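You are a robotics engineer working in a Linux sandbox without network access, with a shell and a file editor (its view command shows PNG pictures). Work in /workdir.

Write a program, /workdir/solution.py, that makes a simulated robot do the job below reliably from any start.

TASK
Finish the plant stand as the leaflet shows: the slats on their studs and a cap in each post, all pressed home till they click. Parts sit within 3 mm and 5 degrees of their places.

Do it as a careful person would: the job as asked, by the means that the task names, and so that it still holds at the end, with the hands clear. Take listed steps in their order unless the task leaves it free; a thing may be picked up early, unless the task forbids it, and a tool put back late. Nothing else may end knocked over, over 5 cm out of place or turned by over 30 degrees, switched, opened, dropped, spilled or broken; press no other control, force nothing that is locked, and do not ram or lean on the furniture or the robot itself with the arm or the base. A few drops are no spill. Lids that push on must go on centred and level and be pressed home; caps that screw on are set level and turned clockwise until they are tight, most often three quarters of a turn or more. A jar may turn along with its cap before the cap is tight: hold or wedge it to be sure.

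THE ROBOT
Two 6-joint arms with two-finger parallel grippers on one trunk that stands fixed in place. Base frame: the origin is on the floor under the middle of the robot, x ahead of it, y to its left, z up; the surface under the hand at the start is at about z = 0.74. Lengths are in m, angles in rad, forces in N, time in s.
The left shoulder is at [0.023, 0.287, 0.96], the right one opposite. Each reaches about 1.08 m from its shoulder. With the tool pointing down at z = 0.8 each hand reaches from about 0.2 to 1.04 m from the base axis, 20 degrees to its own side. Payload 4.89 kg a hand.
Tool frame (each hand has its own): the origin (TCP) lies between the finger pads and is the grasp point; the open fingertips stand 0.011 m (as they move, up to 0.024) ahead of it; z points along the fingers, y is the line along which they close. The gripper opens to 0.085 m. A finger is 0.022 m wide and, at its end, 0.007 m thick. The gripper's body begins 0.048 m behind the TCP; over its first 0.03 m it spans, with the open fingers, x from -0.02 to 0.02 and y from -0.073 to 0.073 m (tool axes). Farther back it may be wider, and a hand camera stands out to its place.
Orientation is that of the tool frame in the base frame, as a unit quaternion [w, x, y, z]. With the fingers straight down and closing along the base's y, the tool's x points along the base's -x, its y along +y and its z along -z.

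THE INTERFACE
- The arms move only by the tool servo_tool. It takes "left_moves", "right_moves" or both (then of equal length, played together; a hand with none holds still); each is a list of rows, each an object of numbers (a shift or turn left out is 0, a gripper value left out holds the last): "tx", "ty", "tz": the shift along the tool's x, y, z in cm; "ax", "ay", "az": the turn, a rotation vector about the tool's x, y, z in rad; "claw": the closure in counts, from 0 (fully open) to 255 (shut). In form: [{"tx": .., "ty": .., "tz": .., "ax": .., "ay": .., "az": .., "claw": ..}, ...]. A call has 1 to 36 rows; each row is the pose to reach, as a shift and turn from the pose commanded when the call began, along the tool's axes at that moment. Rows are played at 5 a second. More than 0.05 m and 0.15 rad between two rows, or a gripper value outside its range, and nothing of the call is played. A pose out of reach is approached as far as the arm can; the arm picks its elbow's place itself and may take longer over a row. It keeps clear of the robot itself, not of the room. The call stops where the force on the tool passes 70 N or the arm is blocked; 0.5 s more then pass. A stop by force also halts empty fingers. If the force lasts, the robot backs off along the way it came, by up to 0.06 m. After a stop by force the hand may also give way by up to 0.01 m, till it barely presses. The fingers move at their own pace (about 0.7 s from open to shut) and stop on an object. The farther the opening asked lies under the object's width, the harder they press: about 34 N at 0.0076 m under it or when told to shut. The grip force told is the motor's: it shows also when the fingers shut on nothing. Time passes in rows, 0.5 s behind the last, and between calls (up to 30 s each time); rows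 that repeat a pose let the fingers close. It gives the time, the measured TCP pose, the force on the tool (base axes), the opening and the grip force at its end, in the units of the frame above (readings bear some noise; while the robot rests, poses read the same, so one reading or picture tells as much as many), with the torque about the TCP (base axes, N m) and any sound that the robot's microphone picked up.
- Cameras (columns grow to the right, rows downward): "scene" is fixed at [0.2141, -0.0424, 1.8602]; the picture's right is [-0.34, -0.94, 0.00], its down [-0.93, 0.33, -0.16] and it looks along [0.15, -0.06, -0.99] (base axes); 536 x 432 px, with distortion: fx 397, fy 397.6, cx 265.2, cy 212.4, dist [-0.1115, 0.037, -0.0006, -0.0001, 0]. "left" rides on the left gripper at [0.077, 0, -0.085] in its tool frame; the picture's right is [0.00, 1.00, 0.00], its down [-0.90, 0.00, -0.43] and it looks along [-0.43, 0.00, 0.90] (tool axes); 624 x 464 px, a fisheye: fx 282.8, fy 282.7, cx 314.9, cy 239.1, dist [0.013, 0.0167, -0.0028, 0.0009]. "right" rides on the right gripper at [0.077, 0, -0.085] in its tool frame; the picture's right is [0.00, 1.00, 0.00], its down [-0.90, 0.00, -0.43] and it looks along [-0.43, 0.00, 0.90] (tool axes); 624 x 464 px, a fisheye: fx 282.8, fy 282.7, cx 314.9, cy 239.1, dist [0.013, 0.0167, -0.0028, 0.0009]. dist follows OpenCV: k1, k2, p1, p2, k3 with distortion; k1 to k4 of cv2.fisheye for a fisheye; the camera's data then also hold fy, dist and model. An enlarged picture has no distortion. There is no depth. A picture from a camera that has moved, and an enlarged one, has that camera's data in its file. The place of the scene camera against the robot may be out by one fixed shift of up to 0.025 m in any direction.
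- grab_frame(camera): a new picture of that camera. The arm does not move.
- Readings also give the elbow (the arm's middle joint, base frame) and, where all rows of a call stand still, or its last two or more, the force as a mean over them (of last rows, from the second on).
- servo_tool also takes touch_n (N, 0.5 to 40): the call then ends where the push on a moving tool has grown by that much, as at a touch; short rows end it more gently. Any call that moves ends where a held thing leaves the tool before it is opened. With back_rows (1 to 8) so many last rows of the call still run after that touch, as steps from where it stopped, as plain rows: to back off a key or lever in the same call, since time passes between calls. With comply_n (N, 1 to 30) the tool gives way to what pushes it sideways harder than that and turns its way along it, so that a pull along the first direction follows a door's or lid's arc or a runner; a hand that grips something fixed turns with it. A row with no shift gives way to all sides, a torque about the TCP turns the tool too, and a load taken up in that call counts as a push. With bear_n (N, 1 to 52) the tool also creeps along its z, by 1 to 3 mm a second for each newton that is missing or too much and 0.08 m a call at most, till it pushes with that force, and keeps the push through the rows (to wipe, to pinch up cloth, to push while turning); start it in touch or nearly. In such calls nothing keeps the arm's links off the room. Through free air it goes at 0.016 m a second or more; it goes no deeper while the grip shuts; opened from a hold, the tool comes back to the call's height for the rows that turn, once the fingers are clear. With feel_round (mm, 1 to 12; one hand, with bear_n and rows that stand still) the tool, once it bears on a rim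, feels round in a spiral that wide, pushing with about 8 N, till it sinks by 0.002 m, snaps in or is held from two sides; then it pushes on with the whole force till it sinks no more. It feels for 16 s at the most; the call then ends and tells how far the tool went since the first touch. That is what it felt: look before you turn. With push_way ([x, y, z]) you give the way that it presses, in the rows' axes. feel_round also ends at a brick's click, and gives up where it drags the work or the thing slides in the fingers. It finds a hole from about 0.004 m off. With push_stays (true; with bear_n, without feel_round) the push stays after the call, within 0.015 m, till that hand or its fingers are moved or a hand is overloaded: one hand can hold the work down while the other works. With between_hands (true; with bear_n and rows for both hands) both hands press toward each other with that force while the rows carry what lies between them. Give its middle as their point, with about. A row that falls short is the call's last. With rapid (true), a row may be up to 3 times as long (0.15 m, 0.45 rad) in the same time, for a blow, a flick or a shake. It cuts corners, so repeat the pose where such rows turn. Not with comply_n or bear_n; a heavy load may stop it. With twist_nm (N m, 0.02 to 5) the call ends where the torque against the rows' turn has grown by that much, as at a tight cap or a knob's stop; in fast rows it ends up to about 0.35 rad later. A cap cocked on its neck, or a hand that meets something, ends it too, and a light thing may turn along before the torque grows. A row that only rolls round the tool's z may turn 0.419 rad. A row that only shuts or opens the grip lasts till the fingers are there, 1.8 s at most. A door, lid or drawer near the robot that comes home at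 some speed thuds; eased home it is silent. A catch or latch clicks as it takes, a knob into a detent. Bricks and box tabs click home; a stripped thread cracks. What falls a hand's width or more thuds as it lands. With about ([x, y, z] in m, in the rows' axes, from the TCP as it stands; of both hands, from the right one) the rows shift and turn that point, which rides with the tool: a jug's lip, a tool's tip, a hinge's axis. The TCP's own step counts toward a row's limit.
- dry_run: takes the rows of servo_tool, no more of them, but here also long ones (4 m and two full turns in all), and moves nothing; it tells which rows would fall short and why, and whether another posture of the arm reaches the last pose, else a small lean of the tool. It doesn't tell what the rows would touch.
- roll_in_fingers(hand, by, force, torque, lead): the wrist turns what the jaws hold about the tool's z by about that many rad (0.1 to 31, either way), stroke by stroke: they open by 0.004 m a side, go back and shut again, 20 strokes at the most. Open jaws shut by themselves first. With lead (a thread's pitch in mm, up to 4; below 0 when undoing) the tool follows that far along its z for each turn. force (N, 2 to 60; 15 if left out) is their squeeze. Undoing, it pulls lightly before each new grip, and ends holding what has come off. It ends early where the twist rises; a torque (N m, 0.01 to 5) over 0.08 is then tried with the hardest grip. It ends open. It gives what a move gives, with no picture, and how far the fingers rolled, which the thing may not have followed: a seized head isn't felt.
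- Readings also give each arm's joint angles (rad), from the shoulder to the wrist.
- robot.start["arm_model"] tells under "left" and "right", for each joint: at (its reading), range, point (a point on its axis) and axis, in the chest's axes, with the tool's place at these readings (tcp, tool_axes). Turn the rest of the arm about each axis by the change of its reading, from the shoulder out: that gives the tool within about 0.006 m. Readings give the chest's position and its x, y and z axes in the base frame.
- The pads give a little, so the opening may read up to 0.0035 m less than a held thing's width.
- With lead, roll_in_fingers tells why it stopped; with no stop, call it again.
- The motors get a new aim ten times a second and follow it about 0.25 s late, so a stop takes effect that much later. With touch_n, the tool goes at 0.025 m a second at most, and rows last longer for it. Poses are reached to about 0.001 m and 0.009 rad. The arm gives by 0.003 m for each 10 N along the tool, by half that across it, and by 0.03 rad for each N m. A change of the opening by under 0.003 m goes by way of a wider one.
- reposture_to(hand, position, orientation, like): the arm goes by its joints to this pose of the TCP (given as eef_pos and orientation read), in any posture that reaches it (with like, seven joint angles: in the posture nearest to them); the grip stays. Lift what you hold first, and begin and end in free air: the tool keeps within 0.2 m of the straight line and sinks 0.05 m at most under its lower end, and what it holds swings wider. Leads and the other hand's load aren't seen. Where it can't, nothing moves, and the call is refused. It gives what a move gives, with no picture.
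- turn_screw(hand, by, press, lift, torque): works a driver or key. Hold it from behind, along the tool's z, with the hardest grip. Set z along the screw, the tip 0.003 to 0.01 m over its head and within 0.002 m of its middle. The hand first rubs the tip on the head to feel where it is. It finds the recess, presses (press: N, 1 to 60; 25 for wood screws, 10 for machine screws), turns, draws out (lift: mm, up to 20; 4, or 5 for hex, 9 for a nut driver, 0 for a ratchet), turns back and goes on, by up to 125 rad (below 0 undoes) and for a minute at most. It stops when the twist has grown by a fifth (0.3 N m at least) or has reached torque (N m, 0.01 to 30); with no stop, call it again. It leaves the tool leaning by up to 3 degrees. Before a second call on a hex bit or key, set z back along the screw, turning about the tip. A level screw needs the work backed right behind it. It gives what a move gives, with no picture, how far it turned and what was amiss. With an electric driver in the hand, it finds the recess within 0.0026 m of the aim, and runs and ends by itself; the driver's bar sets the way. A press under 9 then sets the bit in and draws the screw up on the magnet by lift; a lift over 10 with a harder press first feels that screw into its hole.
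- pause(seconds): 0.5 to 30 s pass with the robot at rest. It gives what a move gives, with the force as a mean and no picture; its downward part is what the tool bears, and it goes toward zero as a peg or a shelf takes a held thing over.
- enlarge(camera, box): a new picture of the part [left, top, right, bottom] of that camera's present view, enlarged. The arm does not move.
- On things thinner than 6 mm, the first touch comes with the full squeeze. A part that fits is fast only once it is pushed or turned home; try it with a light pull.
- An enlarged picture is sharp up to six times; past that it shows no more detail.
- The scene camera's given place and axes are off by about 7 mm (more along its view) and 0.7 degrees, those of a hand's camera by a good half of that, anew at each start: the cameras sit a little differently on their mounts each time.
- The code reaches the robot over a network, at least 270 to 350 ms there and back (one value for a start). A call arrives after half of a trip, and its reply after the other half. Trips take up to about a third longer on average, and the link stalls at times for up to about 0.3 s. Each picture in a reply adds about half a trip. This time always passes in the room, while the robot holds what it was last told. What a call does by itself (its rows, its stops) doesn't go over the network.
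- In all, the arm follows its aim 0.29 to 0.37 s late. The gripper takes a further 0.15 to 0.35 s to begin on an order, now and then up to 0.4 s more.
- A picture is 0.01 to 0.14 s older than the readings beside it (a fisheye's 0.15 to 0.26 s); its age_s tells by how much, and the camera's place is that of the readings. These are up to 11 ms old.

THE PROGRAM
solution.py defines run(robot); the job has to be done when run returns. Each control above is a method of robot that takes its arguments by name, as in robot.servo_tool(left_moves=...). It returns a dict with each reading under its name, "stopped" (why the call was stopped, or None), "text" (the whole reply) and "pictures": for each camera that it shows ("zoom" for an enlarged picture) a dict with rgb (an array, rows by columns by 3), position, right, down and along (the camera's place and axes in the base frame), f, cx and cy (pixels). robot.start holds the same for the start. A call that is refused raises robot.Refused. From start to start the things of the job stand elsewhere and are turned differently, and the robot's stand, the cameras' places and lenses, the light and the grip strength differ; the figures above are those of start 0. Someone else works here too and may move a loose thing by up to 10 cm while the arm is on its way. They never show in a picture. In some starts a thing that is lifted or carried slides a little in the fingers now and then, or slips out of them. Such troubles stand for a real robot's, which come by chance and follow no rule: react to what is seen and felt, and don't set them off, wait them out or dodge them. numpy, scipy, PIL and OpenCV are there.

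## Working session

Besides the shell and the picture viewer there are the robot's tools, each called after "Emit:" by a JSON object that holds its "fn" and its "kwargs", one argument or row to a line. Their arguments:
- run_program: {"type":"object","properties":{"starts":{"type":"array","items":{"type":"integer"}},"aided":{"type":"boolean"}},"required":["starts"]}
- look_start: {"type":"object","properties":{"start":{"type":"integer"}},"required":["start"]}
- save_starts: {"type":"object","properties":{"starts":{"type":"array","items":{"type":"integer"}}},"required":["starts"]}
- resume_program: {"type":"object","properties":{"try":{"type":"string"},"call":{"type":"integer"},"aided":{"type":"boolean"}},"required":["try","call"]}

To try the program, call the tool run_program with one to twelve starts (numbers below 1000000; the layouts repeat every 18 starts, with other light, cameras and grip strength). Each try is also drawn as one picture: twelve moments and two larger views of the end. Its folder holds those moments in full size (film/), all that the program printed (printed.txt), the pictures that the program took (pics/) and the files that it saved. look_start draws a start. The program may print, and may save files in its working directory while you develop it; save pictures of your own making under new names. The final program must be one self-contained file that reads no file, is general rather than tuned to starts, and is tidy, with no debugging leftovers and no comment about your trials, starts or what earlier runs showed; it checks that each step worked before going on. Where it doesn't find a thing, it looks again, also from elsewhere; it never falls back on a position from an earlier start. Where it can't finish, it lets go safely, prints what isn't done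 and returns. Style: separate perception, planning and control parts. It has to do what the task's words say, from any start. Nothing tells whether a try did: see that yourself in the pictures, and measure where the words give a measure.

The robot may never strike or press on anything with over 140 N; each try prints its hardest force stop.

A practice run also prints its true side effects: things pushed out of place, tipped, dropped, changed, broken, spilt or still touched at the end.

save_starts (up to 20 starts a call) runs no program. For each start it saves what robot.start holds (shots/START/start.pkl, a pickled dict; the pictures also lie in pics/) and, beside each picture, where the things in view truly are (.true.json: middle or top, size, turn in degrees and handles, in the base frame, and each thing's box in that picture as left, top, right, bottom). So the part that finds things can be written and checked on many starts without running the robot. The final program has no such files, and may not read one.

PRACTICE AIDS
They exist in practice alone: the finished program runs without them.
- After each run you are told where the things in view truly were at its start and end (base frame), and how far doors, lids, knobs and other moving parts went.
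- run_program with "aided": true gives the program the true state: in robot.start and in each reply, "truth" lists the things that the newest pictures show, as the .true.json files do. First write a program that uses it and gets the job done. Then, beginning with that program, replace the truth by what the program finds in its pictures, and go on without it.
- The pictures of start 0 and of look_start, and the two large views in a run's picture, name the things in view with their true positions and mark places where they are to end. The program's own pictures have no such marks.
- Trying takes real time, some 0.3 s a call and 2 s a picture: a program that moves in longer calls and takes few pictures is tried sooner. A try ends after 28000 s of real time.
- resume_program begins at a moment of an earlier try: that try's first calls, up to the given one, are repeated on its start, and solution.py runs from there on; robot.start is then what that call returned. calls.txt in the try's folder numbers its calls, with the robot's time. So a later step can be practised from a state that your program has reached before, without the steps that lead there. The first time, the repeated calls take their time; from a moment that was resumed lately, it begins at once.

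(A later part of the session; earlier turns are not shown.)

Emit:
{"fn": "run_program", "kwargs": {
  "starts": [79,80,81,82,83]
}}

```text
start 79: the program ran to its end; ended at 1249 s after 479 calls; force stops 0; side effects: none; picture: runs/027_start79/film.png
truly, at the start (base frame, m): wooden slat middle [0.482, 0.342, 0.757], turned -91.0 degrees; wooden slat middle [0.349, 0.484, 0.747], turned -98.0 degrees; wooden slat middle [0.44, 0.415, 0.757], turned -90.0 degrees; wooden slat middle [0.44, -0.205, 0.757], turned -90.0 degrees; wooden slat middle [0.44, -0.27, 0.757], turned -90.0 degrees; wooden slat middle [0.44, -0.335, 0.757], turned -90.0 degrees; square tube cap middle [0.212, 0.141, 0.752], turned 93.0 degrees; square tube cap middle [0.217, 0.407, 0.752], turned -69.0 degrees; square tube cap middle [0.326, 0.253, 0.761], turned 30.0 degrees; square tube cap middle [0.258, 0.049, 0.761], turned 166.0 degrees; square tube cap middle [0.47, -0.395, 0.751], turned 90.0 degrees; square tube cap middle [0.532, -0.391, 0.752], turned 29.0 degrees; stand frame middle [0.43, 0.04, 0.823], turned -90.0 degrees; stand leaflet middle [0.722, 0.09, 0.873], turned -96.0 degrees; stand parts board middle [0.405, 0.04, 0.745], turned -90.0 degrees
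truly, at the end (base frame, m): wooden slat middle [0.43, 0.078, 0.823], turned -90.0 degrees; wooden slat middle [0.43, 0.172, 0.823], turned -90.0 degrees; wooden slat middle [0.43, -0.045, 0.883], turned -90.0 degrees; wooden slat middle [0.43, 0.125, 0.823], turned -90.0 degrees; wooden slat middle [0.43, 0.002, 0.883], turned -90.0 degrees; wooden slat middle [0.43, -0.092, 0.883], turned -90.0 degrees; square tube cap middle [0.335, 0.21, 0.835], turned 180.0 degrees; square tube cap middle [0.335, 0.04, 0.895], turned 0.0 degrees; square tube cap middle [0.525, 0.21, 0.835], turned 0.0 degrees; square tube cap middle [0.525, 0.04, 0.895], turned -180.0 degrees; square tube cap middle [0.335, -0.13, 0.895], turned 90.0 degrees; square tube cap middle [0.525, -0.13, 0.895], turned -180.0 degrees
truly, parts that move: fittings carton back top flap turns from 90 (shut) to 0 (open) degrees: 0 at the start, 0 to 0 on the way, 0 at the end; fittings carton right wall turns from 90 (shut) to 0 (open) degrees: 2 at the start, 2 to 2 on the way, 2 at the end; fittings carton right bottom flap turns from 90 (shut) to 0 (open) degrees: -0 at the start, -0 to -0 on the way, -0 at the end; fittings carton right top flap turns from 90 (shut) to 0 (open) degrees: -0 at the start, -0 to -0 on the way, -0 at the end; fittings carton back wall turns from 90 (shut) to 0 (open) degrees: 178 at the start, 178 to 178 on the way, 178 at the end
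low slat 3: the slat was not gripped as planned or does not come free
All slats and caps have clicked home.

start 80: the program ran to its end; ended at 1541 s after 577 calls; force stops 0; side effects: none; picture: runs/027_start80/film.png
truly, at the start (base frame, m): wooden slat middle [0.54, 0.235, 0.757], turned -90.0 degrees; wooden slat middle [0.54, 0.3, 0.757], turned -90.0 degrees; wooden slat middle [0.582, 0.422, 0.747], turned -94.0 degrees; wooden slat middle [0.581, -0.254, 0.757], turned 83.0 degrees; wooden slat middle [0.54, -0.32, 0.757], turned -90.0 degrees; wooden slat middle [0.572, -0.388, 0.757], turned -98.0 degrees; square tube cap middle [0.319, 0.194, 0.752], turned 8.0 degrees; square tube cap middle [0.423, 0.442, 0.751], turned -83.0 degrees; square tube cap middle [0.348, 0.371, 0.761], turned -177.0 degrees; square tube cap middle [0.342, -0.024, 0.761], turned 83.0 degrees; square tube cap middle [0.354, -0.322, 0.761], turned 23.0 degrees; square tube cap middle [0.459, -0.464, 0.751], turned -176.0 degrees; stand frame middle [0.53, -0.01, 0.823], turned -90.0 degrees; stand parts board middle [0.505, -0.01, 0.745], turned -90.0 degrees
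truly, at the end (base frame, m): wooden slat middle [0.53, 0.028, 0.823], turned -90.0 degrees; wooden slat middle [0.53, -0.095, 0.883], turned 90.0 degrees; wooden slat middle [0.53, 0.122, 0.823], turned -90.0 degrees; wooden slat middle [0.53, 0.075, 0.823], turned 90.0 degrees; wooden slat middle [0.53, -0.048, 0.883], turned -90.0 degrees; wooden slat middle [0.53, -0.142, 0.883], turned -90.0 degrees; square tube cap middle [0.435, -0.01, 0.895], turned -180.0 degrees; square tube cap middle [0.625, 0.16, 0.835], turned -89.0 degrees; square tube cap middle [0.435, 0.16, 0.835], turned 180.0 degrees; square tube cap middle [0.625, -0.01, 0.895], turned 90.0 degrees; square tube cap middle [0.435, -0.18, 0.895], turned 0.0 degrees; square tube cap middle [0.625, -0.18, 0.895], turned -180.0 degrees; red tape gun middle [0.514, 0.564, 0.769], turned 10.0 degrees
truly, parts that move: fittings carton back top flap turns from 90 (shut) to 0 (open) degrees: 0 at the start, 0 to 0 on the way, 0 at the end; fittings carton right wall turns from 90 (shut) to 0 (open) degrees: 2 at the start, 2 to 2 on the way, 2 at the end; fittings carton back wall turns from 90 (shut) to 0 (open) degrees: 178 at the start, 178 to 178 on the way, 178 at the end; fittings carton right bottom flap turns from 90 (shut) to 0 (open) degrees: -0 at the start, -0 to -0 on the way, -0 at the end
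low slat 3: the slat has left the fingers
All slats and caps have clicked home.

start 81: the program ran to its end; ended at 1119 s after 436 calls; force stops 0; side effects: none; picture: runs/027_start81/film.png
truly, at the start (base frame, m): wooden slat middle [0.54, 0.135, 0.757], turned -90.0 degrees; wooden slat middle [0.54, 0.2, 0.757], turned -90.0 degrees; wooden slat middle [0.578, 0.299, 0.757], turned -74.0 degrees; wooden slat middle [0.54, -0.355, 0.757], turned -90.0 degrees; wooden slat middle [0.523, -0.424, 0.757], turned -94.0 degrees; wooden slat middle [0.54, -0.485, 0.757], turned -90.0 degrees; square tube cap middle [0.32, 0.126, 0.752], turned 88.0 degrees; square tube cap middle [0.35, 0.203, 0.761], turned -171.0 degrees; square tube cap middle [0.426, 0.33, 0.751], turned 106.0 degrees; square tube cap middle [0.502, -0.557, 0.751], turned -24.0 degrees; square tube cap middle [0.373, -0.274, 0.761], turned -174.0 degrees; square tube cap middle [0.42, -0.563, 0.751], turned -169.0 degrees; stand frame middle [0.53, -0.11, 0.823], turned -90.0 degrees; stand parts board middle [0.505, -0.11, 0.745], turned -90.0 degrees; stand leaflet middle [0.812, -0.177, 0.873], turned -95.0 degrees
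truly, at the end (base frame, m): wooden slat middle [0.53, -0.072, 0.823], turned -90.0 degrees; wooden slat middle [0.53, -0.025, 0.823], turned -90.0 degrees; wooden slat middle [0.53, 0.022, 0.823], turned -90.0 degrees; wooden slat middle [0.53, -0.148, 0.883], turned -90.0 degrees; wooden slat middle [0.53, -0.195, 0.883], turned -90.0 degrees; wooden slat middle [0.53, -0.242, 0.883], turned -90.0 degrees; square tube cap middle [0.435, -0.11, 0.895], turned -90.0 degrees; square tube cap middle [0.435, 0.06, 0.835], turned -180.0 degrees; square tube cap middle [0.625, 0.06, 0.835], turned 90.0 degrees; square tube cap middle [0.625, -0.28, 0.895], turned 0.0 degrees; square tube cap middle [0.625, -0.11, 0.895], turned -180.0 degrees; square tube cap middle [0.435, -0.28, 0.895], turned -90.0 degrees; red tape gun middle [0.514, 0.464, 0.769], turned 10.0 degrees
truly, parts that move: fittings carton right wall turns from 90 (shut) to 0 (open) degrees: 2 at the start, 2 to 2 on the way, 2 at the end; fittings carton back top flap turns from 90 (shut) to 0 (open) degrees: 0 at the start, 0 to 0 on the way, 0 at the end; fittings carton right bottom flap turns from 90 (shut) to 0 (open) degrees: -0 at the start, -0 to -0 on the way, -0 at the end
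All slats and caps have clicked home.

start 82: the program ran to its end; ended at 1001 s after 409 calls; force stops 0; side effects: none; picture: runs/027_start82/film.png
truly, at the start (base frame, m): wooden slat middle [0.54, 0.235, 0.757], turned -90.0 degrees; wooden slat middle [0.54, 0.3, 0.757], turned -90.0 degrees; wooden slat middle [0.54, 0.365, 0.757], turned -90.0 degrees; wooden slat middle [0.518, -0.304, 0.757], turned 88.0 degrees; wooden slat middle [0.384, -0.117, 0.757], turned -174.0 degrees; wooden slat middle [0.54, -0.385, 0.757], turned -90.0 degrees; square tube cap middle [0.517, 0.432, 0.751], turned -88.0 degrees; square tube cap middle [0.352, 0.26, 0.761], turned 119.0 degrees; square tube cap middle [0.394, 0.414, 0.751], turned 23.0 degrees; square tube cap middle [0.455, -0.237, 0.761], turned -151.0 degrees; square tube cap middle [0.602, -0.441, 0.751], turned 2.0 degrees; square tube cap middle [0.364, -0.414, 0.761], turned -80.0 degrees; stand frame middle [0.53, -0.01, 0.823], turned -90.0 degrees; stand parts board middle [0.505, -0.01, 0.745], turned -90.0 degrees; stand leaflet middle [0.821, 0.007, 0.873], turned -101.0 degrees; red tape gun middle [0.514, 0.564, 0.769], turned 10.0 degrees
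truly, at the end (base frame, m): wooden slat middle [0.53, 0.028, 0.823], turned -90.0 degrees; wooden slat middle [0.53, 0.075, 0.823], turned -90.0 degrees; wooden slat middle [0.53, 0.122, 0.823], turned -90.0 degrees; wooden slat middle [0.53, -0.095, 0.883], turned 90.0 degrees; wooden slat middle [0.53, -0.048, 0.883], turned -90.0 degrees; wooden slat middle [0.53, -0.142, 0.883], turned -90.0 degrees; square tube cap middle [0.625, 0.16, 0.835], turned -90.0 degrees; square tube cap middle [0.435, -0.18, 0.895], turned 90.0 degrees; square tube cap middle [0.435, 0.16, 0.835], turned -1.0 degrees; square tube cap middle [0.625, -0.01, 0.895], turned -180.0 degrees; square tube cap middle [0.625, -0.18, 0.895], turned 0.0 degrees; square tube cap middle [0.435, -0.01, 0.895], turned -90.0 degrees; red tape gun middle [0.514, 0.564, 0.769], turned 10.0 degrees
truly, parts that move: fittings carton right wall turns from 90 (shut) to 0 (open) degrees: 2 at the start, 2 to 2 on the way, 2 at the end; fittings carton right bottom flap turns from 90 (shut) to 0 (open) degrees: -0 at the start, -0 to -0 on the way, -0 at the end; fittings carton back bottom flap turns from 90 (shut) to 0 (open) degrees: 0 at the start, 0 to 0 on the way, 0 at the end
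All slats and caps have clicked home.

start 83: the program ran to its end; ended at 1512 s after 534 calls; force stops 0; side effects: none; picture: runs/027_start83/film.png
truly, at the start (base frame, m): wooden slat middle [0.902, 0.067, 0.757], turned -135.0 degrees; wooden slat middle [0.948, 0.113, 0.757], turned -135.0 degrees; wooden slat middle [0.993, 0.159, 0.757], turned -135.0 degrees; wooden slat middle [0.555, -0.279, 0.757], turned -135.0 degrees; wooden slat middle [0.509, -0.325, 0.757], turned -135.0 degrees; wooden slat middle [0.478, -0.449, 0.754], turned -135.0 degrees; square tube cap middle [0.939, 0.314, 0.751], turned 106.0 degrees; square tube cap middle [1.032, 0.204, 0.751], turned -162.0 degrees; square tube cap middle [0.701, 0.108, 0.761], turned -88.0 degrees; square tube cap middle [0.275, -0.234, 0.752], turned -37.0 degrees; square tube cap middle [0.523, -0.083, 0.761], turned -173.0 degrees; square tube cap middle [0.384, -0.127, 0.752], turned 54.0 degrees; stand frame middle [0.721, -0.099, 0.823], turned -135.0 degrees; stand parts board middle [0.704, -0.081, 0.745], turned -135.0 degrees
truly, at the end (base frame, m): wooden slat middle [0.748, -0.072, 0.823], turned -135.0 degrees; wooden slat middle [0.782, -0.039, 0.823], turned -135.0 degrees; wooden slat middle [0.815, -0.006, 0.823], turned -135.0 degrees; wooden slat middle [0.695, -0.126, 0.883], turned -135.0 degrees; wooden slat middle [0.661, -0.159, 0.883], turned -135.0 degrees; wooden slat middle [0.628, -0.192, 0.883], turned -135.0 degrees; square tube cap middle [0.774, 0.088, 0.835], turned 135.0 degrees; square tube cap middle [0.943, -0.037, 0.762], turned 43.0 degrees; square tube cap middle [0.909, -0.046, 0.835], turned 45.0 degrees; square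 tube cap middle [0.654, -0.032, 0.895], turned 135.0 degrees; square tube cap middle [0.668, -0.286, 0.895], turned -135.0 degrees; square tube cap middle [0.789, -0.166, 0.895], turned 45.0 degrees
truly, parts that move: fittings carton right bottom flap turns from 90 (shut) to 0 (open) degrees: -0 at the start, -0 to -0 on the way, -0 at the end; fittings carton right wall turns from 90 (shut) to 0 (open) degrees: 2 at the start, 2 to 2 on the way, 2 at the end; fittings carton back wall turns from 90 (shut) to 0 (open) degrees: 178 at the start, 178 to 178 on the way, 178 at the end; fittings carton back bottom flap turns from 90 (shut) to 0 (open) degrees: 0 at the start, 0 to 0 on the way, 0 at the end
cap 1: the cap has left the fingers
cap 1: there is no way to take that cap
cap 1: there is no way to take that cap
cap 2: the cap has left the fingers
cap 3: the robot refused a call (the rows must be a list of 1 to 36 entries)
cap 5: there is no way to take that cap
cap 6: there is no way to take that cap
cap 6: there is no way to take that cap
cap 6: there is no way to take that cap
cap 6: there is no way to take that cap
cap 6: there is no way to take that cap
cap 6: there is no way to take that cap
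cap 6: there is no way to take that cap
cap 6: there is no way to take that cap
cap 6: there is no way to take that cap
cap 6: there is no way to take that cap
cap 6: there is no way to take that cap
cap 6: there is no way to take that cap
cap 6: there is no way to take that cap
cap 6: there is no way to take that cap
The job stops: cap 6 cannot be done
Not mounted: cap 6
```

```bash
cd /workdir; ls runs/027_start83; cat runs/027_start83/calls.txt | awk 'NR>225' | awk '{printf "%s:%s:%s ", $1,$2,substr($4,1,2)}' | fold -w 200
```

```text
calls.txt
film
film.png
pics
printed.txt
solution.py
226:561.9:se 227:562.3:gr 228:565.9:se 229:566.2:gr 230:571.5:se 231:575.5:se 232:575.9:gr 233:584.5:se 234:585.1:en 235:589.3:se 236:589.6:en 237:595.2:se 238:595.6:en 239:599.8:se 240:600.2:en 241:6
13.9:se 242:614.2:en 243:618.5:se 244:618.9:en 245:633.5:se 246:633.9:en 247:637.3:se 248:637.7:en 249:644.7:se 250:647.2:se 251:652.1:se 252:655.5:se 253:655.9:en 254:657.6:se 255:661.4:se 256:663.2:
se 257:665.7:se 258:670.6:se 259:675.4:se 260:677.3:se 261:677.6:en 262:680.7:se 263:682.1:se 264:683.6:se 265:685.0:se 266:686.4:se 267:689.6:se 268:691.9:se 269:694.1:se 270:696.4:se 271:698.0:se 27
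2:699.5:se 273:700.9:se 274:703.1:se 275:706.2:se 276:708.0:se 277:713.0:se 278:715.6:se 279:720.5:se 280:722.3:se 281:722.7:en 282:727.9:se 283:730.5:se 284:730.9:en 285:735.1:se 286:735.5:en 287:739
.5:se 288:742.0:se 289:744.6:se 290:748.3:se 291:750.7:se 292:751.0:gr 293:756.2:se 294:758.2:se 295:758.6:gr 296:763.9:se 297:765.5:se 298:765.9:gr 299:771.1:se 300:775.1:se 301:775.5:gr 302:781.3:se
 303:781.7:en 304:787.0:se 305:791.0:se 306:791.4:en 307:795.5:se 308:795.9:en 309:801.1:se 310:801.5:en 311:807.7:se 312:808.1:en 313:809.7:se 314:813.6:se 315:815.6:se 316:818.3:se 317:821.0:se 318:
821.3:en 319:824.4:se 320:825.8:se 321:827.3:se 322:828.7:se 323:830.2:se 324:833.4:se 325:835.8:se 326:837.9:se 327:840.1:se 328:841.8:se 329:843.2:se 330:845.5:se 331:848.2:se 332:850.0:se 333:855.3
:se 334:857.0:se 335:857.3:en 336:862.8:se 337:864.9:se 338:870.4:se 339:871.8:se 340:872.2:en 341:877.5:se 342:879.1:se 343:879.5:en 344:887.8:se 345:888.2:en 346:889.9:se 347:894.5:se 348:896.5:se 3
49:899.2:se 350:904.2:se 351:907.5:se 352:912.0:se 353:913.8:se 354:916.5:se 355:919.5:se 356:919.9:en 357:924.1:se 358:924.5:en 359:929.5:se 360:929.9:en 361:933.9:se 362:935.8:se 363:938.4:se 364:94
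3.1:se 365:943.5:en 366:946.0:se 367:947.4:se 368:948.8:se 369:950.3:se 370:951.7:se 371:954.9:se 372:957.2:se 373:959.4:se 374:961.7:se 375:963.4:se 376:964.8:se 377:967.1:se 378:969.9:se 379:971.8:s
e 380:977.8:se 381:980.2:se 382:980.6:en 383:985.1:se 384:985.5:en 385:1000.9:se 386:1005.8:se 387:1009.2:se 388:1009.6:en 389:1011.2:se 390:1015.1:se 391:1017.1:se 392:1019.5:se 393:1027.5:se 394:103
1.1:se 395:1035.8:se 396:1037.6:se 397:1040.2:se 398:1043.4:se 399:1043.8:en 400:1047.2:se 401:1047.6:en 402:1057.0:se 403:1059.5:se 404:1065.0:se 405:1068.2:se 406:1068.5:en 407:1070.2:se 408:1074.0:
se 409:1075.9:se 410:1078.3:se 411:1082.8:se 412:1087.3:se 413:1089.1:se 414:1091.6:se 415:1095.8:se 416:1096.1:en 417:1099.6:se 418:1100.0:en 419:1107.2:se 420:1112.1:se 421:1113.7:se 422:1114.1:en 4
23:1118.2:se 424:1120.7:se 425:1123.2:se 426:1126.3:se 427:1126.6:en 428:1129.1:se 429:1130.6:se 430:1132.0:se 431:1133.5:se 432:1135.0:se 433:1138.4:se 434:1140.6:se 435:1142.9:se 436:1145.1:se 437:1
146.8:se 438:1148.3:se 439:1150.5:se 440:1153.2:se 441:1155.1:se 442:1158.5:se 443:1158.9:en 444:1163.2:se 445:1163.6:en 446:1179.1:se 447:1183.9:se 448:1187.4:se 449:1187.8:en 450:1192.2:se 451:1192.
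6:en 452:1200.0:se 453:1204.8:se 454:1205.2:en 455:1206.9:se 456:1210.7:se 457:1212.5:se 458:1215.4:se 459:1220.3:se 460:1220.8:en 461:1223.2:se 462:1224.6:se 463:1226.1:se 464:1227.5:se 465:1229.0:se
 466:1232.2:se 467:1234.4:se 468:1236.7:se 469:1239.0:se 470:1241.5:se 471:1243.0:se 472:1245.2:se 473:1247.9:se 474:1249.7:se 475:1254.8:se 476:1256.3:se 477:1256.7:en 478:1260.9:se 479:1261.3:en 480
:1275.6:se 481:1276.0:en 482:1279.4:se 483:1279.8:en 484:1293.5:se 485:1293.9:en 486:1297.3:se 487:1297.7:en 488:1311.1:se 489:1311.5:en 490:1314.9:se 491:1315.3:en 492:1328.7:se 493:1329.2:en 494:133
2.6:se 495:1333.0:en 496:1346.2:se 497:1346.6:en 498:1350.0:se 499:1350.4:en 500:1363.7:se 501:1364.1:en 502:1367.6:se 503:1367.9:en 504:1381.8:se 505:1382.2:en 506:1385.7:se 507:1386.0:en 508:1399.6:
se 509:1400.0:en 510:1403.5:se 511:1403.8:en 512:1417.8:se 513:1418.2:en 514:1421.6:se 515:1422.0:en 516:1436.0:se 517:1436.4:en 518:1439.9:se 519:1440.2:en 520:1454.2:se 521:1454.6:en 522:1458.0:se 5
23:1458.4:en 524:1471.0:se 525:1471.4:en 526:1474.9:se 527:1475.2:en 528:1488.7:se 529:1489.1:en 530:1492.5:se 531:1492.9:en 532:1508.4:se 533:1511.7:se 
```

View /workdir/runs/027_start83/film.png

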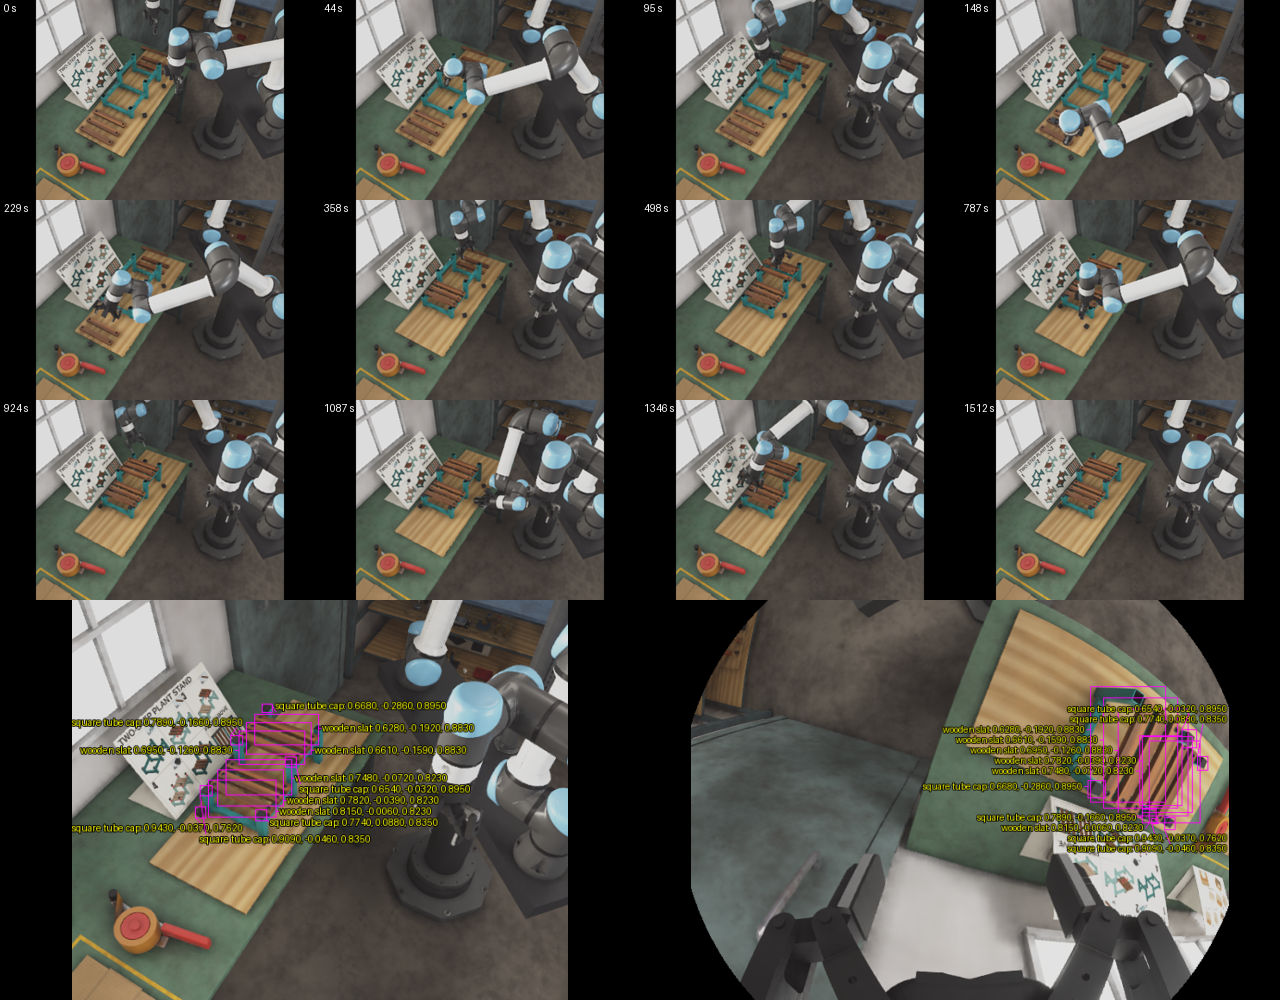

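```bash
cd /workdir; cat src/p3.py
```

```text
# =====================================================================================================
# Planning
# =====================================================================================================

FINGERS_DOWN = turn(Y, math.pi)
SIGHT_LINE = unit(np.array([-0.24, 0.0, 1.0]))
APPROACH = 0.05
LIFT = 0.03
ENTRY_GAP = 0.004
RELEASE = 0.0044
CRUISING_HEIGHTS = (0, 0.86, 0.9, 0.95, 1.0, 1.07)
TIPPING, UPENDING = math.radians(42), math.radians(62)
STEEPEST_LEAN = 1.3
RUN_UP = 0.008
SHOVE_LENGTHS = (0.03, 0.06, 0.1, 0.16, 0.24)


def backed(pose, by):
    return pose @ shift(z=-by)


def lean(pose):
    return angle_between(pose[:3, 2], -Z)


def approach_to(pose):
    """The pose from which the tool goes straight ahead to this one."""
    return backed(pose, APPROACH / max(math.cos(lean(pose)), 0.5))


def fingertips_at(point, attitude):
    """The tool pose at which the lowest spot of the shut fingertips is at the point."""
    lowest = np.clip(-attitude[2, :2] / 0.1, -1, 1) * (PAD_HALF_WIDTH, 0.007)
    return shift(*point) @ attitude @ shift(-lowest[0], -lowest[1], -fingertip(0))


@functools.cache
def attitudes():
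    """Tool orientations to choose from: every yaw, upright or leaning to any side."""
    leans = [np.eye(4)] + [turn((math.cos(way), math.sin(way), 0), amount)
                           for amount in (0.22, 0.45, 0.7) for way in np.radians(np.arange(0, 360, 45))]
    return [leaning @ turn(Z, yaw) @ FINGERS_DOWN for leaning in leans for yaw in np.radians(np.arange(0, 360, 30))]


# ----- The arm


def rods(*links):
    """Boxes around links, each given as (start, end, radius)."""
    starts, ends, radii = (np.array(field) for field in zip(*links))
    along = unit(ends - starts)
    side = unit(np.cross(along, Z + 0.001 * X))
    halves = np.stack([np.linalg.norm(ends - starts, axis=1) / 2, 0.9 * radii, 0.9 * radii], 1)
    return Boxes((starts + ends) / 2, halves, np.stack([along, side, np.cross(along, side)], 2), margins=0.005)


@dataclass
class Posture:
    roll: float       # the last joint's angle
    strain: float     # 0 at ease, 1 at the limit for plans; what lies beyond is kept for corrections
    joints: tuple     # shoulder, elbow, first wrist joint, wrist centre
    axes: tuple       # toward the upper arm's side, along the middle wrist joint, along the tool

    def links(self):
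        """Base, shoulder, upper arm, elbow, forearm and the three links of the wrist."""
        (shoulder, elbow, bend, wrist), (side, middle, tool) = self.joints, self.axes
        return rods((shoulder - 0.16 * Z, shoulder + 0.07 * Z, 0.068), (shoulder, shoulder + 0.2 * side, 0.06),
                    (shoulder + 0.138 * side, elbow + 0.138 * side, 0.05),
                    (elbow - 0.05 * side, elbow + 0.2 * side, 0.06), (elbow, bend, 0.042),
                    (bend - 0.05 * side, bend + 0.134 * side, 0.04), (wrist - 0.16 * middle, wrist, 0.04),
                    (wrist - 0.06 * tool, wrist + 0.1 * tool, 0.04))


class Arm:
    """An arm's kinematics in its elbow-up posture, with the lengths taken from the robot's own model."""

    def __init__(self, model, chest):
        points, axes = transform(chest, model["point"]), np.array(model["axis"]) @ chest[:3, :3].T
        wrist = points[5] + axes[5] * ((points[6] - points[5]) @ axes[5])
        self.shoulder, self.offset = points[0], (wrist - points[0]) @ axes[1]
        self.upper, self.fore, self.drop = (np.linalg.norm(np.cross(end - start, axes[1])) for start, end in
                                            ((points[1], points[3]), (points[3], points[4]), (points[4], wrist)))
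        self.tool = np.linalg.norm(transform(chest, model["tcp"]) - wrist)
        self.parking = self.pose_at(np.array([0.5, math.copysign(0.48, self.shoulder[1]), 1.2]), -Z, 0.0)

    def _wrist(self, position, axis):
        """The wrist centre, the normal of the arm's plane and the axis of the middle wrist joint."""
        wrist = position - self.tool * axis
        x, y, _ = wrist - self.shoulder
        heading = math.atan2(y, x) - math.asin(self.offset / max(math.hypot(x, y), abs(self.offset)))
        cos, sin = math.cos(heading), math.sin(heading)
        middle = np.array([-axis[2] * cos, -axis[2] * sin, axis[0] * cos + axis[1] * sin])
        return wrist, np.array([-sin, cos, 0.0]), middle / math.sqrt(middle @ middle)

    def pose_at(self, position, axis, roll):
        middle = self._wrist(position, axis)[2]
        return make_pose(np.array([-middle, np.cross(middle, axis), axis]).T, position) @ turn(Z, roll)

    def roll(self, pose):
        middle = self._wrist(pose[:3, 3], pose[:3, 2])[2]
        return math.atan2(middle @ pose[:3, 1], -middle @ pose[:3, 0])

    def posture(self, pose):
        """How the arm stands with the tool at this pose; None where it cannot."""
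        wrist, normal, middle = self._wrist(pose[:3, 3], pose[:3, 2])
        ahead, roll = np.array([normal[1], -normal[0], 0.0]), self.roll(pose)
        bend = wrist - self.drop * middle - self.offset * normal
        out, up = (bend - self.shoulder) @ ahead, bend[2] - self.shoulder[2]
        fold = math.acos(max(-1, min(1, (out ** 2 + up ** 2 - self.upper ** 2 - self.fore ** 2)
                                     / (2 * self.upper * self.fore))))
        if not 0.2 < fold < 2.75 or abs(roll) > 3.0 or out < 0.03:
            return None
        rise = math.atan2(up, out) + math.atan2(self.fore * math.sin(fold), self.upper + self.fore * math.cos(fold))
        elbow = self.shoulder + self.upper * (math.cos(rise) * ahead + math.sin(rise) * Z)
        strain = max(0.0, (0.95 - fold) / 0.5, (fold - 2.2) / 0.4, (abs(roll) - 2.0) / 0.85, (0.2 - out) / 0.12)
        return Posture(roll, strain, (self.shoulder, elbow, bend, wrist),
                       (math.copysign(1, self.offset) * normal, middle, pose[:3, 2]))

    def crossing(self, pose):
        """A cost for reaching over toward the other arm."""
        return max(0.0, 0.2 - pose[1, 3] / self.shoulder[1] * 0.6)

    def shape(self, pose):
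        posture = self.posture(pose)
        return hand_shape(FULL_OPENING).at(pose) + (posture.links() if posture else Boxes())


# ----- Grasps


@dataclass(eq=False)
class Grasp:
    tool: np.ndarray     # the tool's pose in the part's axes
    width: float
    off_centre: float
    shallow: bool        # so little of the pads bears that they are to go as deep as they can
    cost: float


@functools.cache
def grasps_of(kind):
    """Every way to hold the part between two opposite faces, cheaper the more of the pads bears on them."""
    if kind is SLAT:
        holds, slides = [(1, SLAT.shape), (2, SLAT.shape)], (0, 0.03, -0.03, 0.06, -0.06, 0.08, -0.08, 0.1, -0.1)
    else:
        end_to_end = Boxes.spanning([(-0.01, 0.01, -0.01, 0.01, -CAP.top - CAP.engagement, CAP.top)])
        holds, slides = [(0, CAP.shape[:1]), (1, CAP.shape[:1]), (2, end_to_end)], np.arange(-1, 2) * 0.006
    pad = np.mgrid[-0.0105:0.011:0.001, 0:1, -0.0195:0:0.001].reshape(3, -1).T
    grasps = []
    for (index, held), way, angle in itertools.product(holds, (1, -1), np.radians(np.arange(0, 360, 6))):
        closing, first, width = way * np.eye(3)[index], np.eye(3)[index - 2], 2 * held.halves[0, index]
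        attitude = make_pose(np.array([first, closing, np.cross(first, closing)]).T, held.centres[0]) @ turn(Y, angle)
        lengthwise = attitude[0, 2] if kind is SLAT else 0
        spots = [slide for slide in slides if abs(lengthwise) < 0.6 or slide * np.sign(lengthwise) <= -0.08]
        for slide, depth in itertools.product(spots, np.array([4.5, 3, 1.5, 0, -2, -3.5, -5, -7, -9]) / 1000):
            tips = (shift(x=slide) @ attitude if kind is SLAT else attitude @ shift(x=slide)) @ shift(z=depth)
            square_millimetres = (np.abs(transform(tips, pad) - held.centres) <= held.halves).all(1).sum()
            if square_millimetres >= 40:
                cost = max(0.0, 1 - square_millimetres / 195) + 15 * (abs(slide) + 0.0045 - depth)
                shallow = kind is SLAT and square_millimetres < 135 and depth < 0
                grasps.append(Grasp(backed(tips, fingertip(width)), width, abs(slide), shallow, cost))
    return grasps


@dataclass(eq=False)
class Transfer:
    """One hand's way to take a part to a goal, which is its seat or else a free place on the board."""
    side: str
    part: Part
    grasp: Grasp
    opening: float
    way_out: np.ndarray     # the shift that takes the part clear of where it lay
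    goal: np.ndarray
    seat: Seat | None
    cost: float


@dataclass(eq=False)
class Shove:
    """One hand's way to slide a hemmed-in part into the open, with the tool going from `start` by `travel`."""
    side: str
    start: np.ndarray
    travel: np.ndarray
    from_behind: bool     # or else the fingertips bear on its top and draw it along
    cost: float


def shoving_spots(part, way):
    """Where the shut fingertips can set about sliding a part along `way`, as (point, whether it is behind the part)."""
    corners, middle = part.boxes().corners().reshape(-1, 3), part.boxes().centres.mean(0)
    if np.abs(part.pose[2, :3]).max() > 0.99:
        for along in (0, 0.035, -0.035, 0.07, -0.07) if part.kind is SLAT else (0,):
            yield (*(middle + along * part.pose[:3, 0])[:2], corners[:, 2].max()), False
    if part.kind is CAP or abs(way @ part.pose[:3, 1]) < 0.1:
        behind = middle + way * (((corners - middle) @ way).min() - PAD_HALF_WIDTH - RUN_UP)
        yield (*behind[:2], corners[:, 2].min() + 0.004), True


def entry_and_overhead(kind, goal, grip, stand):
    """The tool poses just before the part enters its seat, and from where the camera sees both apart."""
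    entry = shift(z=kind.engagement + ENTRY_GAP) @ goal
    short = stand[2, 3] + POST_TOPS[:, 2].max() + 0.015 - kind.shape.at(entry).corners()[..., 2].min()
    return entry @ grip, backed(entry @ grip, max(0.045, short / math.cos(lean(entry @ grip))))


def lowering(kind, pose, grip):
    """The (slat pose, tool pose) that lay an upended slat flat about its low end, as it pivots between the pads."""
    slope = -math.asin(pose[2, 0]) if kind is SLAT else 0.0
    if abs(slope) < 0.3:
        return []
    tool, axis = pose @ grip, pose[:3, 1]
    hinge = transform(pose, SLAT.shape.halves[0] * (np.sign(slope), 0, -1))
    pads, upright = transform(tool, 0.015 * Z), math.atan2(np.cross(tool[:3, 2], -Z) @ axis, -tool[2, 2])
    swings = [(turn_about(hinge, axis, -0.97 * share * slope), turn_about(pads, axis, share * upright))
              for share in np.arange(1, 25) / 24]
    return [(swing @ pose, shift(*transform(swing, pads) - pads) @ righting @ tool) for swing, righting in swings]


class Planner:
    """Plans for one arm among given obstacles."""

    def __init__(self, side, arm, scene, obstacles):
        self.side, self.arm, self.scene, self.obstacles = side, arm, scene, obstacles
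        self._openings = {}

    def gap(self, pose, gear, strain=math.inf):
        """The least room around the arm and the `gear` on its tool; -1 where the arm cannot go."""
        posture = self.arm.posture(pose)
        if posture is None or posture.strain > strain:
            return -1.0
        hand, links = gear.at(pose), posture.links()
        gap = (hand + links[3:]).gap_to(self.obstacles)
        own = min(hand.gap_to(links[:5], enough=0.001), links[5:].gap_to(links[:3], enough=0.001))
        return gap if own > (0 if strain <= 1 else -0.004) else min(gap, own)

    def allows(self, poses, gear, room=0.0):
        return all(self.gap(pose, gear, strain=1) >= room for pose in poses)

    # ----- Routes

    def _leg(self, start, goal):
        """Poses along a straight line on which the last joint turns evenly, so that it stays within its range."""
        rolls = [self.arm.roll(start), self.arm.roll(goal)]
        sweep = abs(rolls[1] - rolls[0]) + angle_between(start[:3, 2], goal[:3, 2])
        count = max(1, math.ceil(distance(start, goal) / 0.03), math.ceil(sweep / 0.12))
        blends = [(share, start + share * (goal - start)) for share in np.arange(1, count) / count]
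        return [self.arm.pose_at(blend[:3, 3], unit(blend[:3, 2]), np.interp(share, (0, 1), rolls))
                for share, blend in blends] + [goal, goal]

    def _raised(self, pose, height, inward):
        toward_shoulder = unit((self.arm.shoulder - pose[:3, 3]) * (1, 1, 0))
        return shift(*max(0.0, height - pose[2, 3]) * (Z + inward * toward_shoulder)) @ pose

    def _overhang(self, path):
        """How far, at worst, the tool comes nearer to the bench's edge than suits a load at its height."""
        places = np.array([pose[:3, 3] for pose in path])
        return (0.5 * (places[:, 2] - self.scene.board[2, 3]) - self.scene.inside_bench(places)).max()

    def route(self, start, goal, gear, laden=False, room=0.014):
        """Poses from start to goal that keep `room` free, or near the ends as much as these have; None if none."""
        ends = [(end, self.gap(end, gear)) for end in (start, goal)]
        if ends[1][1] < -0.01:
            return None

        def clear(pose):
            needed = min([room] + [gap - 0.001 + 0.1 * distance(pose, end) for end, gap in ends])
            return self.gap(pose, gear) >= needed

        hub = self.arm.pose_at(np.array([0.5, self.arm.shoulder[1] / 3, 1.05]), -Z,
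                               (self.arm.roll(start) + self.arm.roll(goal)) / 2)

        def paths():
            for through, inward, height in itertools.product(([], [hub]), (0, 0.4, -0.4, 1), CRUISING_HEIGHTS):
                first, last = (self._raised(end, height, inward) for end in (start, goal))
                corners = [start, first, *through, last, goal]
                yield [pose for before, after in itertools.pairwise(corners) if not np.allclose(before, after)
                       for pose in self._leg(before, after)] or [goal]

        least = max(0.0, self._overhang([start, goal])) + 0.005
        ordered = sorted(paths(), key=lambda path: max(least, self._overhang(path))) if laden else paths()
        return next((path for path in ordered if all(map(clear, path[::4])) and all(map(clear, path))), None)

    # ----- Places to look and to press from

    def viewpoints(self, target, reach, gear, now, earlier=(), vary_roll=False):
        """A few (cost, tool pose) that show the target from about `reach` away and unlike the earlier views."""
        options = []
        for attitude, stretch in itertools.product(attitudes(), (1.0, 1.3, 1.7)):
            sight = attitude[:3, :3] @ SIGHT_LINE
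            pose = shift(*target - stretch * reach * sight - (attitude @ CAMERA_MOUNT)[:3, 3]) @ attitude
            posture = self.arm.posture(pose)
            if posture is None or posture.strain > 1 or pose[2, 3] > 1.2:
                continue
            cost = (abs(angle_between(sight, -Z) - 0.35) + 0.4 * lean(pose) + 2 * (stretch - 1)
                    + 0.3 * posture.strain + 0.08 * abs(posture.roll - self.arm.roll(now)) + self.arm.crossing(pose))
            for view in earlier:
                cost += 2 * math.exp(-(angle_between(sight, unit(target - view.origin)) / 0.4) ** 2)
                cost += vary_roll * math.exp(-angle_between(pose[:3, 1], view.pose[:3, 0]) ** 2)
            options.append((cost, pose))
        around = target + 0.018 * np.array([Z, X, Y, -X, -Y])
        screens, floor = self.scene.assembly(), self.scene.off_bench()
        screens = screens[[screens[index:index + 1].gap_to(Boxes([target], [(0.02,) * 3])) > 0
                           for index in range(len(screens))]]
        free = (option for option in sorted(options, key=lambda option: option[0])
                if self.allows([option[1]], gear, room=0.025))

        def spoilt(eye):
            return (3 * screens.crossed_by(eye, around) + 1.5 * floor.crossed_by(eye, around, beyond=9)).mean()

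        return [(cost + spoilt((pose @ CAMERA_MOUNT)[:3, 3]), pose) for cost, pose in itertools.islice(free, 40)]

    def pressing(self, point, now):
        """The tool pose at which the shut fingertips rest on a point from above; None if there is none."""
        poses = [fingertips_at(point, attitude) for attitude in (make_pose(now[:3, :3]), *attitudes())]
        return next((pose for pose in sorted(poses, key=lambda pose: 3 * lean(pose) + turn_between(pose, now))
                     if self.allows([shift(z=0.004) @ pose, shift(z=0.02) @ pose], hand_shape(0))), None)

    # ----- Shoves

    def shove(self, part, way, length):
        """The easiest way to slide the part so far along a level direction; None if there is none."""
        heading, gear = turn(Z, math.atan2(way[1], way[0])), hand_shape(0)
        for (point, from_behind), attitude in itertools.product(shoving_spots(part, way), attitudes()[::3]):
            start, travel = fingertips_at(point, heading @ attitude), way * (length + from_behind * RUN_UP)
            end = shift(*travel) @ start
            if not self.allows([start, end, approach_to(end)], gear):
                continue
            descent = straight(approach_to(start), start, 0.02, 1)
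            if (self.allows(descent + straight(start, end, 0.01, 1), gear)
                    and not (from_behind and any(gear.at(pose).gap_to(part.boxes()) < 0.002 for pose in descent))
                    and self.route(self.arm.parking, approach_to(start), gear)):
                return Shove(self.side, start, travel, from_behind, lean(start) + self.arm.crossing(start))
        return None

    # ----- Transfers

    def _opening(self, part, grasp):
        """The widest useful opening with which the hand gets to this grasp; None if it cannot."""
        if (part, grasp) not in self._openings:
            tool, found = part.pose @ grasp.tool, None
            for opening in grasp.width + np.array([0.007, 0.014, 0.022]):
                if not self.allows([tool, *straight(tool, approach_to(tool), 0.026, 1)],
                                   hand_shape(grasp.width, opening)):
                    break
                found = opening
            self._openings[part, grasp] = found
        return self._openings[part, grasp]

    def way_in(self, kind, goal, grip, width, seated, strain=1):
        """The tool pose from which a held part is lowered onto its goal; None if the hand cannot get it there."""
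        tool = shift(z=seated * kind.let_go_at) @ goal @ grip
        above = entry_and_overhead(kind, goal, grip, self.scene.stand) if seated else [shift(z=LIFT) @ tool]
        gear = hand_shape(width, width + (RELEASE if seated else 3 * RELEASE))
        onward = [pose for _, pose in lowering(kind, goal, grip)[::3]]
        if onward and (abs(grip[1, 1]) < 0.9 or grip[0, 3] * goal[2, 0] < 0.04):
            return None
        free = all(self.gap(pose, gear, strain) >= 0 for pose in (tool, backed(tool, LIFT), *above, *onward))
        return above[-1] if free else None

    def _way_out(self, part, grasp, opening, above):
        """The gripped part's first shift (up, aslant, back or endwise) with a route on to `above`, if there is one."""
        tool, laden = part.pose @ grasp.tool, hand_shape(grasp.width) + part.kind.shape.at(inverse(grasp.tool))
        if not self.route(self.arm.parking, approach_to(tool), hand_shape(opening)):
            return None
        room = min(0.0, self.gap(tool, laden)) - 0.001
        ways_out = [shift(*LIFT * Z + aside * tool[:3, 1] * (1, 1, 0)) for aside in (0, 0.02, -0.02)]
        ways_out.append(approach_to(tool) @ inverse(tool))
        if part.kind is SLAT:
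            endwise = math.copysign(1, grasp.tool[0, 3]) * part.pose[:3, 0]
            ways_out += [shift(*length * (endwise + 0.03 * Z)) for length in (0.1, 0.2)]
        return next((way_out for way_out in ways_out
                     if all(self.gap(pose, laden) >= room for pose in straight(tool, way_out @ tool, 0.01, 1))
                     and self.route(way_out @ tool, above, laden)), None)

    def grip_cost(self, part):
        """The cost of the easiest grasp that the hand gets to."""
        options = sorted(((grasp.cost + lean(part.pose @ grasp.tool), grasp) for grasp in grasps_of(part.kind)
                          if lean(part.pose @ grasp.tool) < STEEPEST_LEAN), key=lambda option: option[0])
        return next((cost for cost, grasp in options if self._opening(part, grasp)), math.inf)

    def transfer(self, part, goals, seat=None):
        """The cheapest way to take the part to one of the goals, which differ only in yaw; None if there is none."""
        grasps = grasps_of(part.kind)
        tools = np.array([grasp.tool for grasp in grasps])
        taking, giving = (np.arccos(np.clip(-(pose @ tools)[:, 2, 2], -1, 1)) for pose in (part.pose, goals[0]))
        costs = np.array([grasp.cost for grasp in grasps]) + 0.5 * (taking + giving) + taking ** 2 + giving ** 2
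        if seat:
            costs += 2 * giving + 1.5 * np.maximum(0, -(goals[0] @ tools)[:, 2, 0])
            costs += [1.5 * (inverse(grasp.tool)[0, 3] > 0.015) for grasp in grasps]
            costs[[grasp.off_centre > 0.04 for grasp in grasps]] = math.inf
        costs[np.maximum(taking, giving) > (0.65 if seat else STEEPEST_LEAN)] = math.inf
        best = None
        for index in np.argsort(costs):
            if costs[index] >= (best.cost if best else math.inf):
                break
            grasp = grasps[index]
            before = self.arm.posture(part.pose @ grasp.tool)
            for goal in goals if before and before.strain <= 1 else ():
                after = self.arm.posture(goal @ grasp.tool)
                if after is None or after.strain > 1:
                    continue
                cost = (costs[index] + 0.2 * (before.strain + after.strain) + 0.05 * abs(after.roll - before.roll)
                        + self.arm.crossing(part.pose) + self.arm.crossing(goal))
                opening = None if best and cost >= best.cost else self._opening(part, grasp)
                above = self.way_in(part.kind, goal, grasp.tool, grasp.width, bool(seat)) if opening else None
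                if above is not None:
                    cost += 2500 * (grasp.width + 0.022 - opening) ** 2
                    way_out = None if best and cost >= best.cost else self._way_out(part, grasp, opening, above)
                    if way_out is not None:
                        best = Transfer(self.side, part, grasp, opening, way_out, goal, seat, cost)
        return best


def ways_to_lay(kind):
    """As (tilt in which it is set down, tilt in which it settles, stops that it may still need before its seat)."""
    level, upside_down = np.eye(4), turn(Y, math.pi)
    aside = kind.alike(turn(X, math.pi / 2) if kind is SLAT else turn(Y, CAP_LYING))
    settling = [level]
    if kind is SLAT:
        settling += [turn(X, way * TIPPING) for way in (1, -1)]
        settling += [turn_about(way * SLAT.shape.halves[0, 0] * X, Y, way * UPENDING) for way in (1, -1)]
    return ([(tilt, level, 0) for tilt in settling] + [(tilt, tilt, 1) for tilt in aside]
            + [(upside_down, upside_down, 1 if kind is SLAT else 2)])


def free_places(scene, part, tilt, settled, near):
    """Lists of poses, one list a place, in which to set the part down on the board with room around it."""
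    others = scene.loose(without=part) + Boxes.spanning([(-0.11, 0.11, -0.185, 0.185, 0, 0.15)]).at(scene.stand)
    places, kind = [], part.kind
    for x, y in itertools.product(np.arange(-0.14, 0.11, 0.04), np.arange(-0.36, 0.37, 0.04)):
        poses, rooms = [], []
        for yaw in (turn(Z, k * math.pi / 2) for k in range(4)):
            lying = kind.shape.at(resting(kind, yaw @ settled, x, y, 0))
            if (np.abs(lying.corners()[..., :2]) < BOARD.halves[0, :2] - 0.004).all():
                poses.append(scene.board @ resting(kind, yaw @ tilt, x, y, 0))
                rooms.append(lying.at(scene.board).gap_to(others, enough=0.06))
        if max(rooms, default=0) > 0.015:
            roomy = [pose for pose, room in zip(poses, rooms) if room > max(rooms) - 0.005]
            places.append((distance(roomy[0], near) - 8 * max(rooms), roomy))
    chosen = []
    for _, poses in sorted(places, key=lambda place: place[0]):
        if all(distance(poses[0], other[0]) > 0.1 for other in chosen):
            chosen.append(poses)
    return chosen


def parts_for(scene, seat):
    """The loose parts that fit the seat: any that lies on the stand, then the one that leaves the shortest ways."""
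    parts, seats = scene.loose_parts(seat.kind), scene.empty_seats(seat.kind)
    ways = np.array([[distance(part.pose, scene.stand @ other.place) for other in seats] for part in parts])
    ways = ways.reshape(len(parts), len(seats))
    meant = [parts[row] for row, column in zip(*linear_sum_assignment(ways ** 2)) if seats[column] is seat]
    return sorted(parts, key=lambda part: (part.agreement == 0, not scene.lies_on_stand(part), part.failures,
                                           part not in meant, distance(part.pose, scene.stand @ seat.place)))


def plan_transfer(planners, part, seat, stops=3):
    """Straight to the seat if one grasp serves both ends; else to the first of at most so many stops on the board."""
    def cheapest(goals, seated=None):
        plans = (planner.transfer(part, goals, seated) for planner in planners)
        return min(filter(None, plans), key=lambda plan: plan.cost, default=None)

    scene = planners[0].scene
    home = scene.stand @ seat.place
    plan = cheapest(part.kind.alike(home), seat)
    if plan:
        return plan
    for tilt, settled, further in ways_to_lay(part.kind):
        for goals in free_places(scene, part, tilt, settled, home) if further < stops else ():
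            plans = filter(None, (cheapest([goal]) for goal in goals))
            for plan in sorted(plans, key=lambda plan: plan.cost):
                lying = resting(part.kind, plan.goal @ inverse(tilt) @ settled, 0, 0, scene.board[2, 3])
                if plan_transfer(planners, Part(part.kind, lying), seat, further):
                    return plan
    return None


def plan_shove(planners, part):
    """The shove after which the part is easiest to grip; None if none helps."""
    scene, now = planners[0].scene, part.boxes().at(shift(z=0.003))
    obstacles, level = scene.obstacles(without=part), part.pose[:3, 0] if part.kind is SLAT else scene.board[:3, 0]
    room, options = min(0.0, now.gap_to(obstacles)) - 0.001, []
    for angle in np.radians(np.arange(0, 360, 45)):
        way = turn(Z, angle)[:3, :3] @ unit(level * (1, 1, 0) + 1e-6 * X)
        for length in SHOVE_LENGTHS[:2] if scene.lies_on_stand(part) else SHOVE_LENGTHS:
            sweep = Boxes.joined(now.at(shift(*way * done)) for done in np.arange(length, 0, -0.01))
            if sweep.gap_to(obstacles) < room or scene.inside_bench(sweep.centres[0]) < 0.04:
                break
            shoves = list(filter(None, (planner.shove(part, way, length) for planner in planners)))
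            if not shoves:
                break
            then = min(planner.grip_cost(Part(part.kind, shift(*way * length) @ part.pose)) for planner in planners)
            options += [(then + shove.cost + 5 * length, shove) for shove in shoves if then < math.inf]
    return min(options, key=lambda option: option[0], default=(0, None))[1]
```

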